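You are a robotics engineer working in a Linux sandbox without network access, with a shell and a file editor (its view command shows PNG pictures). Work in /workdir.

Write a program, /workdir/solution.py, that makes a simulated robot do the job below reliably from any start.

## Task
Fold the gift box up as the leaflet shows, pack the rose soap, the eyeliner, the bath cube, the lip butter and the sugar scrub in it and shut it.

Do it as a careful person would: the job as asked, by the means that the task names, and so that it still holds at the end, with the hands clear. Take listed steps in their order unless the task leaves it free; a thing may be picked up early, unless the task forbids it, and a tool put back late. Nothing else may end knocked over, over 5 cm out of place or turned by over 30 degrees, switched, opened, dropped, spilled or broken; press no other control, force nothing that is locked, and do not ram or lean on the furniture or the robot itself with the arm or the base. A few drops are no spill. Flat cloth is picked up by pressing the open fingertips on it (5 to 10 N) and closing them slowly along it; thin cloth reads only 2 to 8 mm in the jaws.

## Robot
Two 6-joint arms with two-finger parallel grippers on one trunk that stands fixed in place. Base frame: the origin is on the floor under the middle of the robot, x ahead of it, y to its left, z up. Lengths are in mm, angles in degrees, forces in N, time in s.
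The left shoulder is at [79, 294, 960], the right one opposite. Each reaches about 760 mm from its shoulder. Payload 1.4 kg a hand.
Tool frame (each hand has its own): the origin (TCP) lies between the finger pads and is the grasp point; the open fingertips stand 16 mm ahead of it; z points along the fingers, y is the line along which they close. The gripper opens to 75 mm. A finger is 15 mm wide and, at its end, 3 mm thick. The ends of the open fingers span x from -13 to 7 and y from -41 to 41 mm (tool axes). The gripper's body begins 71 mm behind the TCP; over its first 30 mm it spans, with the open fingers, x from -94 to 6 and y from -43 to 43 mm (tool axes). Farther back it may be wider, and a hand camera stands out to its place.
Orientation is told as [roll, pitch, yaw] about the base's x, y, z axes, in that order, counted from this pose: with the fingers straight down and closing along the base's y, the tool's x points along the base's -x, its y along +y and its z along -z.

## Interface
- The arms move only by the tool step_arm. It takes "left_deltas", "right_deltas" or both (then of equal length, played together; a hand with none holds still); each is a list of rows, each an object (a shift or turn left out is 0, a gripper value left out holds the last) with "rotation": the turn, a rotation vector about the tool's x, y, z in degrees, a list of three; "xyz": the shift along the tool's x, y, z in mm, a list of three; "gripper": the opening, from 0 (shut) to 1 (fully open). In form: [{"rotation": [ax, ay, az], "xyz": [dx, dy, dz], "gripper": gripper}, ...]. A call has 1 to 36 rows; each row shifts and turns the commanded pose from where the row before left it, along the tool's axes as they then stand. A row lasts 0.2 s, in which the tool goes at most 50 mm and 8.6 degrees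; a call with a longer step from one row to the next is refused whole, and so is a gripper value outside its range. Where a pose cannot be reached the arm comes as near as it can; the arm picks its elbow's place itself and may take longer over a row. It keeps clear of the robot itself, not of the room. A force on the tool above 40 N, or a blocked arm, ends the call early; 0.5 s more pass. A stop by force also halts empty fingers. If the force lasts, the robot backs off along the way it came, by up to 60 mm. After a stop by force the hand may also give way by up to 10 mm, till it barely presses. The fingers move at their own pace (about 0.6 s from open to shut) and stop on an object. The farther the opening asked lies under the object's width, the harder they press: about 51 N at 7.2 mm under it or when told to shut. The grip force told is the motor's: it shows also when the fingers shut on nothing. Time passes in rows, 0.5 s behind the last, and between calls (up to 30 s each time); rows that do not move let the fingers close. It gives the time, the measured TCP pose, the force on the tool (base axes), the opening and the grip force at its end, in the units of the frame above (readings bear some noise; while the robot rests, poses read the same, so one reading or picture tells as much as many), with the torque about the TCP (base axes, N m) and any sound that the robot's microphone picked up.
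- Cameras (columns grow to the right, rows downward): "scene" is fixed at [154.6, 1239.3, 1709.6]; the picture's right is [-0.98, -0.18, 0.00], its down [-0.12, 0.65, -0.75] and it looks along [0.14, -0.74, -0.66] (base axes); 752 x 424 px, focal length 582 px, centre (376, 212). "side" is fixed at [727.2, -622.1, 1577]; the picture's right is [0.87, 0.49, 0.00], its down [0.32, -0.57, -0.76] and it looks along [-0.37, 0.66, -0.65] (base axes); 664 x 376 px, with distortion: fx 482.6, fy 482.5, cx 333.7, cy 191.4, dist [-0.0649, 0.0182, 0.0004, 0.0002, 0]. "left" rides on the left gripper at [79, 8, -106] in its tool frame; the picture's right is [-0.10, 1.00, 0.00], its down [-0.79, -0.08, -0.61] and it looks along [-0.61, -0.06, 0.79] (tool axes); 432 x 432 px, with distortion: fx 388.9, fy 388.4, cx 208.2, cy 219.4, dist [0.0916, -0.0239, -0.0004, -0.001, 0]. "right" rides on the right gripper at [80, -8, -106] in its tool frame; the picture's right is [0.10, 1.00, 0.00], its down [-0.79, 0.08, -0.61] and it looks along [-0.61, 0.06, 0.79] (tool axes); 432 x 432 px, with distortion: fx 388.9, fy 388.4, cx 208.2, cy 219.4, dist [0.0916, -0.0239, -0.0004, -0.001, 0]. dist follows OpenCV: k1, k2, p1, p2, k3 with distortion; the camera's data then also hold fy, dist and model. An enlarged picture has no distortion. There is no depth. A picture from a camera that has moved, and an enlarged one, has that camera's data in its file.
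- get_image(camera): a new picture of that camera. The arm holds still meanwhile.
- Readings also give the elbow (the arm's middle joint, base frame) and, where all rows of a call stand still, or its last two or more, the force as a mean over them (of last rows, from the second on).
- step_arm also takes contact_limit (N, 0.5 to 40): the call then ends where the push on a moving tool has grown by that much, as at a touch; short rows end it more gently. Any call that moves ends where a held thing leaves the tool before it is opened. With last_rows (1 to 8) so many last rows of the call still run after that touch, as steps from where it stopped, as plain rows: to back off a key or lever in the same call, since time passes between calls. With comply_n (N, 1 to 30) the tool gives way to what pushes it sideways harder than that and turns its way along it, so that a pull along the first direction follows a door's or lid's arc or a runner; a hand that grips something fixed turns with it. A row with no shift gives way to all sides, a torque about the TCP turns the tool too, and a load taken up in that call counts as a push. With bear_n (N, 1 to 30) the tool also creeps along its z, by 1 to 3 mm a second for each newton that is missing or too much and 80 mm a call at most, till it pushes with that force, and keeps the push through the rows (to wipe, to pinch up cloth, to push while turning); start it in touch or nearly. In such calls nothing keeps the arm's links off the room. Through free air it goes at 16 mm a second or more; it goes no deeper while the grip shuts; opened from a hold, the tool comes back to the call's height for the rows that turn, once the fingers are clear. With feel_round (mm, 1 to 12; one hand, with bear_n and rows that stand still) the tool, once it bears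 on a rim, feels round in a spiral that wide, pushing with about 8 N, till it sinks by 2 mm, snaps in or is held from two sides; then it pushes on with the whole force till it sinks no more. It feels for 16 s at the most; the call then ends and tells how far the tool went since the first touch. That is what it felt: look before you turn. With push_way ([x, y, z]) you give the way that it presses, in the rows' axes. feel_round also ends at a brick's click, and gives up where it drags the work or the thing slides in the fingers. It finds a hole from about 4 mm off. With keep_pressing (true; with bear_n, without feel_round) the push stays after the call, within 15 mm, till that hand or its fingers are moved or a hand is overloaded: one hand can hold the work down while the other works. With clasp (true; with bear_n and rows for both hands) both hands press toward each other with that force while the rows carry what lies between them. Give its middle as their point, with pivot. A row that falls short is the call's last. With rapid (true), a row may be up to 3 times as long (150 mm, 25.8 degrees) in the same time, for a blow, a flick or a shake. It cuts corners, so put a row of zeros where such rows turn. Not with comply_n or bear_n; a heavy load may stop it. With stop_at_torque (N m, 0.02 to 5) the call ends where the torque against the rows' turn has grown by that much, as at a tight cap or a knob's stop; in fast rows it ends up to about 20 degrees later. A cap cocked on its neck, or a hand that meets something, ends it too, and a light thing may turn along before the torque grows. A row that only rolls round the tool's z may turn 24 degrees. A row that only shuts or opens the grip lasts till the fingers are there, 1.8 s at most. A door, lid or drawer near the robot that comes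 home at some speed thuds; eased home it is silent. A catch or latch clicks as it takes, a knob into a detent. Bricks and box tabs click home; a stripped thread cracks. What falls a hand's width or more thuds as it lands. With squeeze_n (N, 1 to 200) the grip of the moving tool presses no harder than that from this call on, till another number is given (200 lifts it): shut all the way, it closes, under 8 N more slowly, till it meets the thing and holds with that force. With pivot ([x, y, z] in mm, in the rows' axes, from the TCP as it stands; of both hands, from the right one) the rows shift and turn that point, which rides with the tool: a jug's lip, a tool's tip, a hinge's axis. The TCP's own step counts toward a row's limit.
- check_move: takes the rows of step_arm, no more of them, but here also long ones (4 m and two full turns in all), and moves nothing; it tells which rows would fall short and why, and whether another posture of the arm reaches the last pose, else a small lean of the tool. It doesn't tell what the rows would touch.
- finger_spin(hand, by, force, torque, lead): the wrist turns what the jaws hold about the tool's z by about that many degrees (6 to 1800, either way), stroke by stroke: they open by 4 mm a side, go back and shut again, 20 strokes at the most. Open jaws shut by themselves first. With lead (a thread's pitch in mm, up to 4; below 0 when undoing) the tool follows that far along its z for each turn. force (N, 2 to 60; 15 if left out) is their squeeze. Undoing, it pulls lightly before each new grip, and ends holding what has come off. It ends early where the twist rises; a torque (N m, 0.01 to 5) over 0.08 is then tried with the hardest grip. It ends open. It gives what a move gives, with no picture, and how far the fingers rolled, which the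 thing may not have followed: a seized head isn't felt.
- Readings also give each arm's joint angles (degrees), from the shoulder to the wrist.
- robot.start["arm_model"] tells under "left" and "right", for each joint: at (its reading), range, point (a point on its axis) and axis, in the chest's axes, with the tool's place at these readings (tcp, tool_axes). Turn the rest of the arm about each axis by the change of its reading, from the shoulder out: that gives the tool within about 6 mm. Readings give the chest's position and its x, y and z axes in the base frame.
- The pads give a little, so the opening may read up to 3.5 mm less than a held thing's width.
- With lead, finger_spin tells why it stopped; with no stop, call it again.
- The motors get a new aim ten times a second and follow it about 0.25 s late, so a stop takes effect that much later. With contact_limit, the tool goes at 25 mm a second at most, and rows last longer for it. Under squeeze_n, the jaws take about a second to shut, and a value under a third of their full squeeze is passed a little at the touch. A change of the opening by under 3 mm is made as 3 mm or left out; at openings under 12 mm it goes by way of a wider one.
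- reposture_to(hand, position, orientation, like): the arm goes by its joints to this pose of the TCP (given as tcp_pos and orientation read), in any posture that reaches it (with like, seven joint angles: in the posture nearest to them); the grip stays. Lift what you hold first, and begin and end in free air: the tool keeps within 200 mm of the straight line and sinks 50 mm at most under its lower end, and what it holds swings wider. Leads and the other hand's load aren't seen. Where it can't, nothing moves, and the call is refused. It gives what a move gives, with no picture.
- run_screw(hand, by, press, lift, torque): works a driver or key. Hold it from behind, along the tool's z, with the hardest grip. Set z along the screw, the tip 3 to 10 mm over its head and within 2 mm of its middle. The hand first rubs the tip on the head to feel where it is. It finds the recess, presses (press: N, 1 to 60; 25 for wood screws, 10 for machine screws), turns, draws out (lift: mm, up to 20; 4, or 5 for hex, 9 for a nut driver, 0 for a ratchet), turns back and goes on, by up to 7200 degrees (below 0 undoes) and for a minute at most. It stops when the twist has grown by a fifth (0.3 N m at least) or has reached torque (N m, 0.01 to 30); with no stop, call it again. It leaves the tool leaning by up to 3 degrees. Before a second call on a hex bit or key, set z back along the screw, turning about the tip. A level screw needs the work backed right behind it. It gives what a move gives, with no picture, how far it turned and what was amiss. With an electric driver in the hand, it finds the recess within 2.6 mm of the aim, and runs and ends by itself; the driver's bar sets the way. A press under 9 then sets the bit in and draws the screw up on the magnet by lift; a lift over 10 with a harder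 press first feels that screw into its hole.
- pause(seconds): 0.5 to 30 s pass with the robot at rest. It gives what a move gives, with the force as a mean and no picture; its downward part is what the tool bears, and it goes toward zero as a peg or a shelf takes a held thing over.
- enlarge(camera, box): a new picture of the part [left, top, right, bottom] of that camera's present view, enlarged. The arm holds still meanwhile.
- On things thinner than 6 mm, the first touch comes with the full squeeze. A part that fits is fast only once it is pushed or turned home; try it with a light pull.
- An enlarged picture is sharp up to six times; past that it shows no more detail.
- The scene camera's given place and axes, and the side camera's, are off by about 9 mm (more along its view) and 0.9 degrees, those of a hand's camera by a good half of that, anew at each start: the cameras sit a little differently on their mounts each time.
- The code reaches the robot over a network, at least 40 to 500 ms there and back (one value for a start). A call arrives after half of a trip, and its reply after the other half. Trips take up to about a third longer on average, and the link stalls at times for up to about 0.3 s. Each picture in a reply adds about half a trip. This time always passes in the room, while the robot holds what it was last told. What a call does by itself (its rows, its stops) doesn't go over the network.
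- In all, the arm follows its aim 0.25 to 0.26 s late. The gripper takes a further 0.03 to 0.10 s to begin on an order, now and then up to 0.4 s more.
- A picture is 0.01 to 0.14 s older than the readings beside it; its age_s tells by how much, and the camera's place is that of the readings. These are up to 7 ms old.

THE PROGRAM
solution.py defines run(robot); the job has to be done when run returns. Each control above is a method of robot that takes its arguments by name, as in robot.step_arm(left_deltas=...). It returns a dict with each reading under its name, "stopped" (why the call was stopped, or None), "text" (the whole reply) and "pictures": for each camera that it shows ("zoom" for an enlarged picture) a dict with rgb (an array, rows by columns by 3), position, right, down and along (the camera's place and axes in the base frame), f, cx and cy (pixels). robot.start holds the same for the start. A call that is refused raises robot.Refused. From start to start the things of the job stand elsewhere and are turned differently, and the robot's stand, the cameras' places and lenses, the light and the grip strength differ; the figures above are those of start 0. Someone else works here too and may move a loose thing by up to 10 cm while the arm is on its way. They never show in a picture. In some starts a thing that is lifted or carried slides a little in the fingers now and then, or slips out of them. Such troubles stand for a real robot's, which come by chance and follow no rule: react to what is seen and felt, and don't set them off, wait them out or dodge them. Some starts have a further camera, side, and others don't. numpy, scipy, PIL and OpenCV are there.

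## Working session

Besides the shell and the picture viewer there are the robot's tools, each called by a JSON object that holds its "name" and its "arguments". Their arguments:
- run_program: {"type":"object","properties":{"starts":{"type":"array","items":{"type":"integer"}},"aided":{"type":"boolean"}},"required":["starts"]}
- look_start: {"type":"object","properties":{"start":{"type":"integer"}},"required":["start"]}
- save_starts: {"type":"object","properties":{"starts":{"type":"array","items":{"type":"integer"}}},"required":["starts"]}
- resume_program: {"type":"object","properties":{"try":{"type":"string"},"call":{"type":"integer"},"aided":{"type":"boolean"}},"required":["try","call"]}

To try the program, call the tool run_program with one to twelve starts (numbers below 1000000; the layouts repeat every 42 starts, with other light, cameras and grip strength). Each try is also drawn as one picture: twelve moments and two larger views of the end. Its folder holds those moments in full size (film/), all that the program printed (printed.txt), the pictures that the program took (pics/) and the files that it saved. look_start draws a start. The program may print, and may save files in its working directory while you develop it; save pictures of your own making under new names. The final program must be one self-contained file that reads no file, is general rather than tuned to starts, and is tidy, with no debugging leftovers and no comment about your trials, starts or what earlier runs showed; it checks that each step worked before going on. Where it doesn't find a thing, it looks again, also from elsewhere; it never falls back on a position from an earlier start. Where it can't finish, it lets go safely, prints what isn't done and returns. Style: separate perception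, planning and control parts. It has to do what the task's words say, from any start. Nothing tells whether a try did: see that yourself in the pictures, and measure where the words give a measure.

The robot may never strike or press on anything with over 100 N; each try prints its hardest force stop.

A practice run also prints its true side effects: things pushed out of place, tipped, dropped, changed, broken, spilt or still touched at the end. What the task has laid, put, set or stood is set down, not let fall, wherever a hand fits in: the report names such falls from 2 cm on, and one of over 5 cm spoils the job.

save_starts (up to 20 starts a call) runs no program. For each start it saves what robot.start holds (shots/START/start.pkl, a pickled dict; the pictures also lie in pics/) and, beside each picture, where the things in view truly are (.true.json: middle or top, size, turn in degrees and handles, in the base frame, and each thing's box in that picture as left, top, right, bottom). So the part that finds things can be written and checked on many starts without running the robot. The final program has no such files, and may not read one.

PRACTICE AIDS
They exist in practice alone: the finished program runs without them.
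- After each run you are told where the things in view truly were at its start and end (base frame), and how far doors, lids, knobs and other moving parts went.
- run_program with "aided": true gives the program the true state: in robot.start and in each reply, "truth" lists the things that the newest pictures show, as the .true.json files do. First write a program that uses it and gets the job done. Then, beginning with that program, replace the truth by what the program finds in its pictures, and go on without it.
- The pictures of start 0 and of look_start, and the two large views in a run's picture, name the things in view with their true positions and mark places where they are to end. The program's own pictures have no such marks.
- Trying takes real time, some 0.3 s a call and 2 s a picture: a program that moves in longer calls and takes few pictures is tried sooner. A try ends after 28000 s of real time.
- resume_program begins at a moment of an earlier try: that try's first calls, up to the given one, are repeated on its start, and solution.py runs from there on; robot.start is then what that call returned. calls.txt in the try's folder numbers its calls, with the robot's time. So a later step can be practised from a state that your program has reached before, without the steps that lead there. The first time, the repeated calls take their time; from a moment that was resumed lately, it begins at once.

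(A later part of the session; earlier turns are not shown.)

```bash
cd /workdir; ls; wc -l src/*.py dev2/*.py
```

```text
dev
dev2
pics
runs
shots
solution.py
src
start0
tmp
  200 src/a_geometry.py
  169 src/b_robot.py
  190 src/c_box.py
  198 src/d_views.py
  194 src/e_belief.py
  155 src/g_paths.py
  191 src/h_folds.py
  141 src/i_pairs.py
  157 src/k_hands.py
   89 src/m_job.py
   65 dev2/common.py
  102 dev2/harness.py
    9 dev2/mk.py
   21 dev2/x1.py
    5 dev2/x2.py
   31 dev2/x3.py
   10 dev2/x4.py
   11 dev2/x5.py
   14 dev2/x6.py
   14 dev2/x7.py
   23 dev2/x8.py
 1989 total
```

```bash
cd /workdir; cat src/a_geometry.py src/b_robot.py src/c_box.py
```

```text
"""Fold the gift box, pack the five gifts and shut it.

The file has five parts: geometry, models (robot and box), perception, planning and control.
Lengths are in mm, angles in degrees, forces in N.
"""
import copy
import itertools
import re
from dataclasses import dataclass, field, replace

import cv2
import numpy as np
from scipy import ndimage, spatial

# ======================================================================================
# Geometry
# ======================================================================================

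X, Y, UP = np.eye(3)
TABLE_Z = 740.0


def unit(v):
    v = np.asarray(v, float)
    return v / np.linalg.norm(v, axis=-1, keepdims=True)


def cross(a, b):
    return np.array([a[1] * b[2] - a[2] * b[1], a[2] * b[0] - a[0] * b[2], a[0] * b[1] - a[1] * b[0]])


def sind(angle):
    return np.sin(np.radians(angle))


def cosd(angle):
    return np.cos(np.radians(angle))


def wrap(angle, period=360.0):
    return (angle + period / 2) % period - period / 2


def turn(vector):
    """Rotation matrix of a rotation vector."""
    return cv2.Rodrigues(np.radians(np.asarray(vector, float)))[0]


def turn_vector(rotation):
    return np.degrees(cv2.Rodrigues(np.ascontiguousarray(rotation))[0].ravel())


def heading(angle):
    return np.array([cosd(angle), sind(angle), 0.0])


def bearing(v):
    return np.degrees(np.arctan2(v[1], v[0]))


def flat(p, z=0.0):
    return np.array([p[0], p[1], z], float)


def polygon_planes(polygon):
    """Outward normals and offsets of the sides of a convex polygon."""
    polygon = np.asarray(polygon, float)
    step = np.roll(polygon, -1, 0) - polygon
    normals = unit(np.stack([step[:, 1], -step[:, 0]], 1))
    normals *= np.sign(((polygon - polygon.mean(0)) * normals).sum(1))[:, None]
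    return normals, (normals * polygon).sum(1)


def sample_image(image, pixels):
    """Bilinear values of an image at pixel places of any shape."""
    places = np.asarray(pixels, np.float32).reshape(-1, 2)
    count = len(places)
    places = np.pad(places, ((0, -count % 1024 + 1024 * (count == 0)), (0, 0))).reshape(-1, 1024, 2)
    values = cv2.remap(image, places, None, cv2.INTER_LINEAR, borderMode=cv2.BORDER_REPLICATE)
    return values.reshape(-1, *image.shape[2:])[:count].reshape(np.shape(pixels)[:-1] + image.shape[2:])


def grid(centre, reach, step):
    """All places within `reach` of a centre, `step` apart on each axis."""
    return np.array(list(itertools.product(*[c + s * np.arange(-round(r / s), round(r / s) + 1)
                                             for c, r, s in zip(centre, reach, step)])))


def put(points, places):
    """Points, given in a thing's own axes, for each of its places (x, y, yaw): places x points x 3."""
    places = np.asarray(places, float)[..., None, :]
    c, s = cosd(places[..., 2]), sind(places[..., 2])
    x, y, z = np.asarray(points, float).T
    return np.stack([places[..., 0] + c * x - s * y, places[..., 1] + s * x + c * y, z + 0 * c], -1)


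def beyond_box(points, low, high):
    """Distance of points to an axis-parallel box, negative inside."""
    out = np.maximum(low - points, points - high)
    return np.linalg.norm(np.maximum(out, 0), axis=-1) + np.minimum(out.max(-1), 0)


@dataclass(frozen=True, eq=False)
class Pose:
    """A hand's pose: the point between its fingertips and its axes (z along the fingers, y across the jaws)."""
    point: np.ndarray
    axes: np.ndarray

    @classmethod
    def placing(cls, local, at, axes):
        """The pose that brings a point of the hand to a place."""
        return cls(at - axes @ local, axes)

    def at(self, local):
        return self.point + self.axes @ local

    def shifted(self, shift):
        return Pose(self.point + shift, self.axes)

    def backed(self, distance):
        return self.shifted(-distance * self.axes[:, 2])

    def turned(self, vector, about):
        rotation = turn(vector)
        return Pose(about + rotation @ (self.point - about), rotation @ self.axes)

    def gap(self, other):
        """Distance and angle to another pose."""
        return np.linalg.norm(other.point - self.point), np.linalg.norm(turn_vector(self.axes.T @ other.axes))

    def toward(self, other, share):
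        return Pose(self.point + share * (other.point - self.point),
                    self.axes @ turn(share * turn_vector(self.axes.T @ other.axes)))


def hand_axes(across, tilt=0.0, lean=0.0, flip=1):
    """Axes of a hand that points down and closes along `across`.

    `tilt` swings the wrist away from `across`, `lean` swings it toward the hand's camera,
    and `flip` (1 or -1) picks the side on which the camera stands.
    """
    y = flip * across
    upright = np.stack([cross(y, -UP), y, -UP], 1)
    return turn(cross(across, UP) * tilt) @ upright @ turn(-Y * lean)


@dataclass(frozen=True, eq=False)
class Camera:
    """A pinhole camera; the columns of `axes` are its right, down and along directions."""
    position: np.ndarray
    axes: np.ndarray
    focal: np.ndarray
    centre: np.ndarray
    dist: np.ndarray
    size: np.ndarray

    @classmethod
    def of(cls, picture):
        axes = np.stack([picture[k] for k in ("right", "down", "along")], 1).astype(float)
        u, _, vt = np.linalg.svd(axes)
        return cls(np.array(picture["position"], float), u @ vt,
                   np.array([picture["f"], picture.get("fy", picture["f"])], float),
                   np.array([picture["cx"], picture["cy"]], float),
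                   np.array(picture.get("dist", np.zeros(5)), float),
                   np.array(picture["rgb"].shape[1::-1]))

    def placed(self, position, axes):
        return replace(self, position=position, axes=axes)

    def nudged(self, change):
        """The camera shifted and turned by six numbers in its own axes."""
        return self.placed(self.position + self.axes @ change[:3], self.axes @ turn(change[3:]))

    def depth(self, points):
        return (points - self.position) @ self.axes[:, 2]

    def project(self, points):
        local = (points - self.position) @ self.axes
        xy = local[..., :2] / np.maximum(local[..., 2:], 1.0)
        if self.dist.any():
            k1, k2, p1, p2, k3 = self.dist
            x, y = xy[..., 0], xy[..., 1]
            r2 = np.minimum(x * x + y * y, 1.5)
            gain = 1 + r2 * (k1 + r2 * (k2 + r2 * k3))
            xy = np.stack([x * gain + 2 * p1 * x * y + p2 * (r2 + 2 * x * x),
                           y * gain + p1 * (r2 + 2 * y * y) + 2 * p2 * x * y], -1)
        return xy * self.focal + self.centre

    def rays(self, pixels):
        pixels = np.asarray(pixels, float)
        matrix = np.array([[self.focal[0], 0, self.centre[0]], [0, self.focal[1], self.centre[1]], [0, 0, 1]])
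        xy = cv2.undistortPoints(pixels.reshape(-1, 1, 2), matrix, self.dist).reshape(pixels.shape)
        return np.concatenate([xy, np.ones_like(xy[..., :1])], -1) @ self.axes.T

    def on_level(self, pixels, z):
        rays = self.rays(pixels)
        return self.position + rays * ((z - self.position[2]) / np.minimum(rays[..., 2:], -1e-3))

    def shows(self, pixels, border=2.0):
        return ((pixels > border) & (pixels < self.size - 1 - border)).all(-1)


# ======================================================================================
# Models: the robot
# ======================================================================================
# An arm is described in its zero posture, with the upper arm upright and the hand pointing ahead.

SIGN = {"left": 1, "right": -1}
OTHER = {"left": "right", "right": "left"}
JAWS = 75.0
TIP_AHEAD = 16.0
ZERO_JOINTS = np.array([0.0, 0.0, 90.0, 0.0, 90.0, 0.0])
JOINT_LOW = np.array([-148.0, -88.0, 22.0, -88.0, 2.0, -118.0])
JOINT_HIGH = np.array([173.0, 118.0, 175.0, 88.0, 178.0, 118.0])
JOINT_POINTS = np.array([[60, 0, -40.9], [80, 0, 0], [80, 0, 264], [325, 0, 324], [399, 0, 363.5], [434.3, 0, 324]])
JOINT_AXES = {side: np.array([[0, 0, -s], Y, Y, Y, [0, 0, s], [-s, 0, 0]], float) for side, s in SIGN.items()}
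ZERO_HAND = Pose(np.array([565.3 + TIP_AHEAD, 0.0, 280.0]), np.array([[0.0, 0, 1], [0, 1, 0], [-1, 0, 0]]))
SHOULDER = {side: np.array([60.0, 300.0 * s, 960.0]) for side, s in SIGN.items()}
LENS = {side: np.array([79.5, 8.0 * s, -122.0]) for side, s in SIGN.items()}
LENS_ALONG = {side: unit([-0.61, -0.06 * s, 0.79]) for side, s in SIGN.items()}
MASSES = ((1, (80, 0, 132), 1.3), (2, (200, 0, 320), 1.0), (3, (380, 0, 350), 0.46), (4, (420, 0, 324), 0.35),
          (5, (495, 0, 322), 1.1))
MOTOR_GIVE = np.degrees(1 / np.array([300.0, 350.0, 300.0, 20.0, 10.0, 13.0]))  # degrees for each N m
GEAR_GIVE = np.array([0.12, 0.04, 0.07, 0.45, 0.57, 0.31])  # the part that the readings don't show
_SPIN = {side: np.array([np.cross(np.eye(3), a) for a in axes]) for side, axes in JOINT_AXES.items()}


def link_frames(side, joints):
    """Rotation and origin of the six links, for one posture or many."""
    joints = np.asarray(joints, float)
    angles = np.radians(joints - ZERO_JOINTS)[..., None, None]
    turns = np.eye(3) + np.sin(angles) * _SPIN[side] + (1 - np.cos(angles)) * (_SPIN[side] @ _SPIN[side])
    rotation, origin = np.eye(3), SHOULDER[side] * [0, 1, 1]
    rotations, origins = [], []
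    for i, point in enumerate(JOINT_POINTS):
        turned = rotation @ turns[..., i, :, :]
        rotation, origin = turned, origin + (rotation - turned) @ point
        rotations.append(rotation)
        origins.append(origin)
    return np.stack(rotations, -3), np.stack(origins, -2)


def hand_pose(side, joints):
    rotations, origins = link_frames(side, joints)
    return Pose(origins[5] + rotations[5] @ ZERO_HAND.point, rotations[5] @ ZERO_HAND.axes)


def joint_lines(side, joints):
    """Axis of each joint and a point on it."""
    rotations, origins = link_frames(side, joints)
    return (np.einsum("nij,nj->ni", rotations, JOINT_AXES[side]),
            origins + np.einsum("nij,nj->ni", rotations, JOINT_POINTS))


def joint_torques(side, joints, force, at):
    axes, points = joint_lines(side, joints)
    return (axes * np.cross(at - points, force)).sum(1) / 1000


def sag(side, joints):
    """How far the joints give under the arm's own weight."""
    rotations, origins = link_frames(side, joints)
    return GEAR_GIVE * sum(joint_torques(side, joints, -9.81 * mass * UP, origins[link] + rotations[link] @ centre)
                           * (np.arange(6) <= link) for link, centre, mass in MASSES)


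def solve_joints(side, pose):
    """The joint angles for a pose; beyond the arm's reach they lie outside their range."""
    upper, fore, crook = 264.0, np.hypot(245, 60), np.degrees(np.arctan2(60, 245))
    wrist = pose.at([-44.0, 0.0, -166.3 - TIP_AHEAD]) - SHOULDER[side]
    yaw = bearing(wrist)
    m = turn(-UP * yaw) @ pose.axes @ ZERO_HAND.axes.T
    pitch = np.degrees(np.arctan2(-m[2, 0], m[0, 0]))
    swing = np.degrees(np.arcsin(np.clip(m[1, 0], -1, 1)))
    roll = np.degrees(np.arctan2(-m[1, 2], m[1, 1]))
    ahead, up = np.hypot(wrist[0], wrist[1]) - 20 - 74 * cosd(pitch), wrist[2] + 74 * sind(pitch)
    span = np.clip(np.hypot(ahead, up), 20, upper + fore - 0.01)
    shoulder = np.degrees(np.arctan2(ahead, up) - np.arccos((upper**2 + span**2 - fore**2) / (2 * upper * span)))
    elbow = 180 + crook - np.degrees(np.arccos((upper**2 + fore**2 - span**2) / (2 * upper * fore)))
    elbow -= (np.hypot(ahead, up) - span) / 4
    s = SIGN[side]
    return np.array([-s * yaw, shoulder, elbow, pitch - shoulder - elbow + 90, 90 + s * swing, -s * roll])


def joint_room(joints):
    """How far the tightest joint is from its limit."""
    return np.minimum(joints - JOINT_LOW, JOINT_HIGH - joints).min(-1)


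def _spheres():
    """Rows of link, centre, radius, jaw (-1, 1, or 0 for none) and part."""
    rows = [(0, (60, 0, -55), 48), (1, (80, 0, 0), 55), *[(1, (80, 0, z), 40) for z in (70, 130, 190)],
            (2, (80, 0, 264), 58), (2, (125, 0, 315), 48), *[(2, (x, 0, 324), 36) for x in (185, 230, 275)],
            (3, (325, 0, 324), 48), (3, (360, 0, 360), 38), (3, (399, 0, 392), 45), (4, (408, 0, 324), 40)]
    rows = [(link, centre, radius, 0, 0 if link < 2 else 1) for link, centre, radius in rows]
    body = [((-44, 0, -132), 33), ((85, 0, -128), 25), ((52, 0, -130), 13), ((22, 0, -128), 14)]
    body += [((x, y, -103), 20) for x in (-76, -44, -12) for y in (-26, 0, 26)]
    rows += [(5, ZERO_HAND.at(centre), radius, 0, 2) for centre, radius in body]
    for jaw in (-1, 1):
        for depth, radius, places in ((3, 3, (4, -4)), (14, 4, (3, -6, -14)), (28, 5, (2, -8, -17, -26)),
                                      (44, 7, (0, -12, -24, -37)), (62, 11, (-3, -19, -35, -52)),
                                      (80, 13, (-8, -32, -56, -80))):
            rows += [(5, ZERO_HAND.at([x, jaw * (radius - 1), -depth]), radius, jaw, 4 if depth < 70 else 3)
                     for x in places]
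    return [np.array(column) for column in zip(*rows)]


SPHERE_LINK, SPHERE_CENTRE, RADII, SPHERE_JAW, SPHERE_PART = _spheres()
UPPER_ARM, HAND, FINGERS = SPHERE_PART == 0, SPHERE_PART >= 2, SPHERE_PART == 4


def arm_spheres(side, joints, opening):
    """Centres of the spheres that cover an arm, for one posture or many."""
    rotations, origins = link_frames(side, joints)
    centres = SPHERE_CENTRE + (np.asarray(opening, float)[..., None] * SPHERE_JAW / 2)[..., None] * Y
    return origins[..., SPHERE_LINK, :] + (rotations[..., SPHERE_LINK, :, :] @ centres[..., None])[..., 0]


class ArmModel:
    """An arm as it truly is. Its errors: shift (3) and tilt (2) of its foot, and an offset for each joint.

    Postures are given as the motors read them.
    """
    USUAL_SAG = np.array([0.0, 0.35, 0.45, 0.15, 0.0, 0.0])

    def __init__(self, side, errors):
        self.side, self.offsets = side, errors[5:11]
        self.tilt = turn(flat(errors[3:5]))
        self.shift = errors[:3] + SHOULDER[side] - self.tilt @ SHOULDER[side]

    def _placed(self, points):
        return points @ self.tilt.T + self.shift

    def _joints(self, posture):
        return posture + self.offsets + sag(self.side, posture)

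    def pose(self, posture):
        pose = hand_pose(self.side, self._joints(posture))
        return Pose(self._placed(pose.point), self.tilt @ pose.axes)

    def spheres(self, postures, opening):
        return self._placed(arm_spheres(self.side, postures + self.offsets + self.USUAL_SAG, opening))

    def twists(self, posture):
        """The twist (turn, shift) by which each error moves the hand."""
        axes, points = joint_lines(self.side, self._joints(posture))
        lines = [(X, SHOULDER[self.side]), (Y, SHOULDER[self.side]), *zip(axes @ self.tilt.T, self._placed(points))]
        return [[0, 0, 0, *axis] for axis in np.eye(3)] + [np.radians([*axis, *cross(at, axis)]) for axis, at in lines]

    def posture(self, pose, exact=False):
        joints = solve_joints(self.side, Pose((pose.point - self.shift) @ self.tilt, self.tilt.T @ pose.axes))
        return joints - self.offsets - (sag(self.side, joints) if exact else self.USUAL_SAG)

    def give(self, posture, force, contact):
        """How far beyond a posture the motors must aim so that a point of the hand presses with a force."""
        if not np.any(force):
            return np.zeros(6)
        return (MOTOR_GIVE + GEAR_GIVE) * joint_torques(self.side, posture, force, hand_pose(self.side, posture).at(contact))

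    def stiffness(self, posture):
        """Force for each mm by which the fingertips are aimed under a level that they rest on."""
        torques = np.array([joint_torques(self.side, posture, axis, hand_pose(self.side, posture).point) for axis in np.eye(3)])
        return np.linalg.inv(1000 * torques * np.radians(MOTOR_GIVE + GEAR_GIVE) @ torques.T)[2, 2]


def beyond_trunk(points):
    """Distance to the plate that carries the arms and to the mast on it."""
    plate = beyond_box(points, np.array([-45.0, -450, 850]), np.array([165.0, 450, 893]))
    return np.minimum(plate, np.hypot(points[..., 0] + 50, points[..., 1]) - 45)


# ======================================================================================
# Models: the box
# ======================================================================================
# The flat blank has the axes u (to the box's right) and v (to its back); w is across the card.

CARD = 3.0
FLOOR_Z = TABLE_Z + CARD


@dataclass(frozen=True, eq=False)
class Panel:
    """A convex panel. Its first side is the crease to its parent; `cut` lists its cut edges as polylines."""
    parent: str
    hinge: tuple
    outward: tuple
    outline: tuple
    cut: tuple

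    def mirrored(self, parent):
        def flip(points):
            return tuple((-u, v) for u, v in points)
        return Panel(parent, *flip((self.hinge, self.outward)), flip(self.outline), tuple(map(flip, self.cut)))


def _panels():
    def both(*lines):
        return lines + tuple(tuple((-u, v) for u, v in line) for line in lines)

    def trapezium(a, b):
        return ((-a[0], a[1]), a, b, (-b[0], b[1]))

    def ear(s):
        rim = ((132.7, 84.6 * s), (132.7, 123.5 * s), (122.4, 143.5 * s), (84.4, 143.5 * s), (84.4, 84.6 * s))
        return Panel("right side", (108.0, 83.2 * s), (0, s), ((84.4, 83.2 * s), (132.7, 83.2 * s)) + rim[1:-1], (rim,))

    wing = ((77.6, 145.7), (85.9, 147.7), (94.7, 153.3), (104.6, 164.0), (113.3, 177.8), (122.2, 195.8),
            (122.2, 278.6), (77.6, 296.3))
    right = {
        "side": Panel("base", (81.5, 0.0), (1, 0), ((81.5, -84.6), (81.5, 84.6), (134.6, 84.6), (134.6, -84.6)),
                      (((134.6, -84.6), (134.6, 84.6)),)),
        "front ear": ear(-1), "back ear": ear(1),
        "wing": Panel("lid", (76.8, 237.0), (1, 0), wing[-1:] + wing[:-1], (wing,))}
    panels = {
        "base": Panel(None, (0.0, 0.0), (0, 1), trapezium((81.5, -86.5), (81.5, 86.5)), ()),
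        "front": Panel("base", (0.0, -86.5), (0, -1), trapezium((82.8, -86.5), (82.8, -141.0)),
                       both(((82.8, -88.0), (82.8, -141.0)))),
        "top": Panel("front", (0.0, -139.5), (0, -1), trapezium((79.0, -139.5), (79.0, -146.3)), ()),
        "inner": Panel("top", (0.0, -146.3), (0, -1), trapezium((79.0, -146.3), (76.0, -197.4)),
                       both(((79.0, -146.3), (76.0, -197.4), (63.0, -197.4)), ((60.1, -200.5), (29.5, -200.5)))
                       + (((26.0, -197.4), (-26.0, -197.4)),)),
        "back": Panel("base", (0.0, 86.5), (0, 1), trapezium((81.7, 86.5), (81.7, 139.8)),
                      both(((81.7, 88.0), (81.7, 139.8)))),
        "lid": Panel("back", (0.0, 139.5), (0, 1), trapezium((77.4, 139.5), (77.4, 302.4)), ()),
        "tuck": Panel("lid", (0.0, 302.4), (0, 1), trapezium((72.1, 302.4), (60.5, 347.3)),
                      (((72.1, 304.0), (60.5, 347.3), (-60.5, 347.3), (-72.1, 304.0)),))}
    for name, panel in right.items():
        panels["right " + name] = panel
        panels["left " + name] = panel.mirrored(panel.parent.replace("right", "left"))
    return panels


PANELS = _panels()
NAMES = list(PANELS)
INDEX = {name: i for i, name in enumerate(NAMES)}
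SLOTS = [((s * 26.8, -81.7), (s * 62.5, -81.7), (s * 62.5, -78.0), (s * 26.8, -78.0)) for s in (1, -1)]
_PLANES = [polygon_planes(panel.outline) for panel in PANELS.values()]
SIDE_NORMALS = np.array([np.resize(n, (8, 2)) for n, _ in _PLANES])
SIDE_OFFSETS = np.array([np.resize(d, 8) for _, d in _PLANES])


class Box:
    """The box's state: x, y and yaw of its base, then the angle of each crease."""

    def __init__(self, values):
        self.values = np.array(values, float)
        self.axes = turn(UP * self.values[2])
        self.centre = flat(self.values, TABLE_Z + CARD / 2)
        rotations, origins = [self.axes], [self.centre]
        for name, angle in zip(NAMES[1:], self.values[3:]):
            panel = PANELS[name]
            rotation, origin = rotations[INDEX[panel.parent]], origins[INDEX[panel.parent]]
            hinge = flat(panel.hinge)
            bent = rotation @ turn([panel.outward[1] * angle, -panel.outward[0] * angle, 0])
            rotations.append(bent)
            origins.append(origin + (rotation - bent) @ hinge)
        self.rotations, self.origins = np.array(rotations), np.array(origins)

    @classmethod
    def blank(cls, x, y, yaw):
        return cls([x, y, yaw] + [0] * (len(NAMES) - 1))

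    @staticmethod
    def slot(name):
        return 2 + INDEX[name]

    def __getitem__(self, name):
        return self.values[self.slot(name)]

    @property
    def place(self):
        return self.values[:3]

    def moved(self, place):
        return Box(np.concatenate([place, self.values[3:]]))

    def bent(self, angles):
        values = self.values.copy()
        for name, angle in angles.items():
            values[self.slot(name)] = angle
        return Box(values)

    def at(self, u, v, height=0.0):
        """A point in the base's axes, at a height over the table."""
        return flat(self.centre + self.axes @ [u, v, 0], TABLE_Z + height)

    def local(self, points):
        return (points - flat(self.centre, TABLE_Z)) @ self.axes

    def on(self, name, u, v, w=0.0):
        """Where a point of the flat blank is now."""
        return self.origins[INDEX[name]] + self.rotations[INDEX[name]] @ [u, v, w]

    def carry(self, owners, points):
        return self.origins[owners] + np.einsum("nij,nj->ni", self.rotations[owners], points)

    def in_panels(self, points):
        """Points in the axes of each panel: panels x points x 3."""
        return (points[None] - self.origins[:, None]) @ self.rotations

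    @staticmethod
    def beyond_outline(local):
        """How far points, given for each panel, lie outside its outline."""
        return (local[..., :2] @ SIDE_NORMALS.transpose(0, 2, 1) - SIDE_OFFSETS[:, None]).max(-1)

    def distances(self, points):
        """Distance of points to each panel: panels x points."""
        local = self.in_panels(points)
        return np.hypot(np.maximum(self.beyond_outline(local), 0), local[..., 2]) - CARD / 2

    def crossings(self, eye, points, slack=0.0):
        """Where the rays from `eye` through points meet each panel, in mm behind the points (inf: not at all)."""
        start = self.in_panels(eye[None])
        way = self.in_panels(points) - start
        share = -start[..., 2] / np.where(np.abs(way[..., 2]) < 1e-6, 1e-6, way[..., 2])
        hit = (self.beyond_outline(start + way * share[..., None]) < slack) & (share > 0)
        return np.where(hit, (share - 1) * np.linalg.norm(points - eye, axis=1), np.inf)

    def corners(self, names=NAMES):
        return np.array([self.on(name, u, v) for name in names for u, v in PANELS[name].outline])


# ======================================================================================
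# Models: the other things on the table
# ======================================================================================

LEAFLET_SLOPE = np.array([cosd(60), 0.0, sind(60)])
LEAFLET = np.array([TABLE_Z * UP + s * 203 * Y + h * 293 * LEAFLET_SLOPE for s, h in ((-1, 0), (1, 0), (1, 1), (-1, 1))])


def beyond_leaflet(points, place):
    """Distance to the wedge that the leaflet's stand fills."""
    local = (points - flat(place, TABLE_Z)) @ turn(UP * place[2])
    depth, width, _ = LEAFLET[2]
    return np.max([local @ cross(LEAFLET_SLOPE, Y), local[..., 0] - depth - 15, np.abs(local[..., 1]) - width], 0)


@dataclass(eq=False)
class Gift:
    """A gift: its size and hue, and once it is found its place (x, y, yaw) and the level that it lies on."""
    name: str
    size: tuple
    round: bool
    hue: float
    place: np.ndarray = None
    level: float = TABLE_Z

    def distance(self, points):
        local = (points - flat(self.place, self.level)) @ turn(UP * self.place[2])
        if self.round:
            local = np.stack([np.hypot(local[..., 0], local[..., 1]), 0 * local[..., 0], local[..., 2]], -1)
        high = np.multiply(self.size, [0.5, 0.5, 1])
        return beyond_box(local, high * [-1, -1, 0], high)


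def all_gifts():
    return [Gift("rose soap", (60, 40, 20), False, 350), Gift("eyeliner", (75, 20, 18), False, None),
            Gift("bath cube", (40, 36, 20), False, 150), Gift("lip butter", (38, 38, 19), True, 50),
            Gift("sugar scrub", (42, 42, 20), True, 215)]
```

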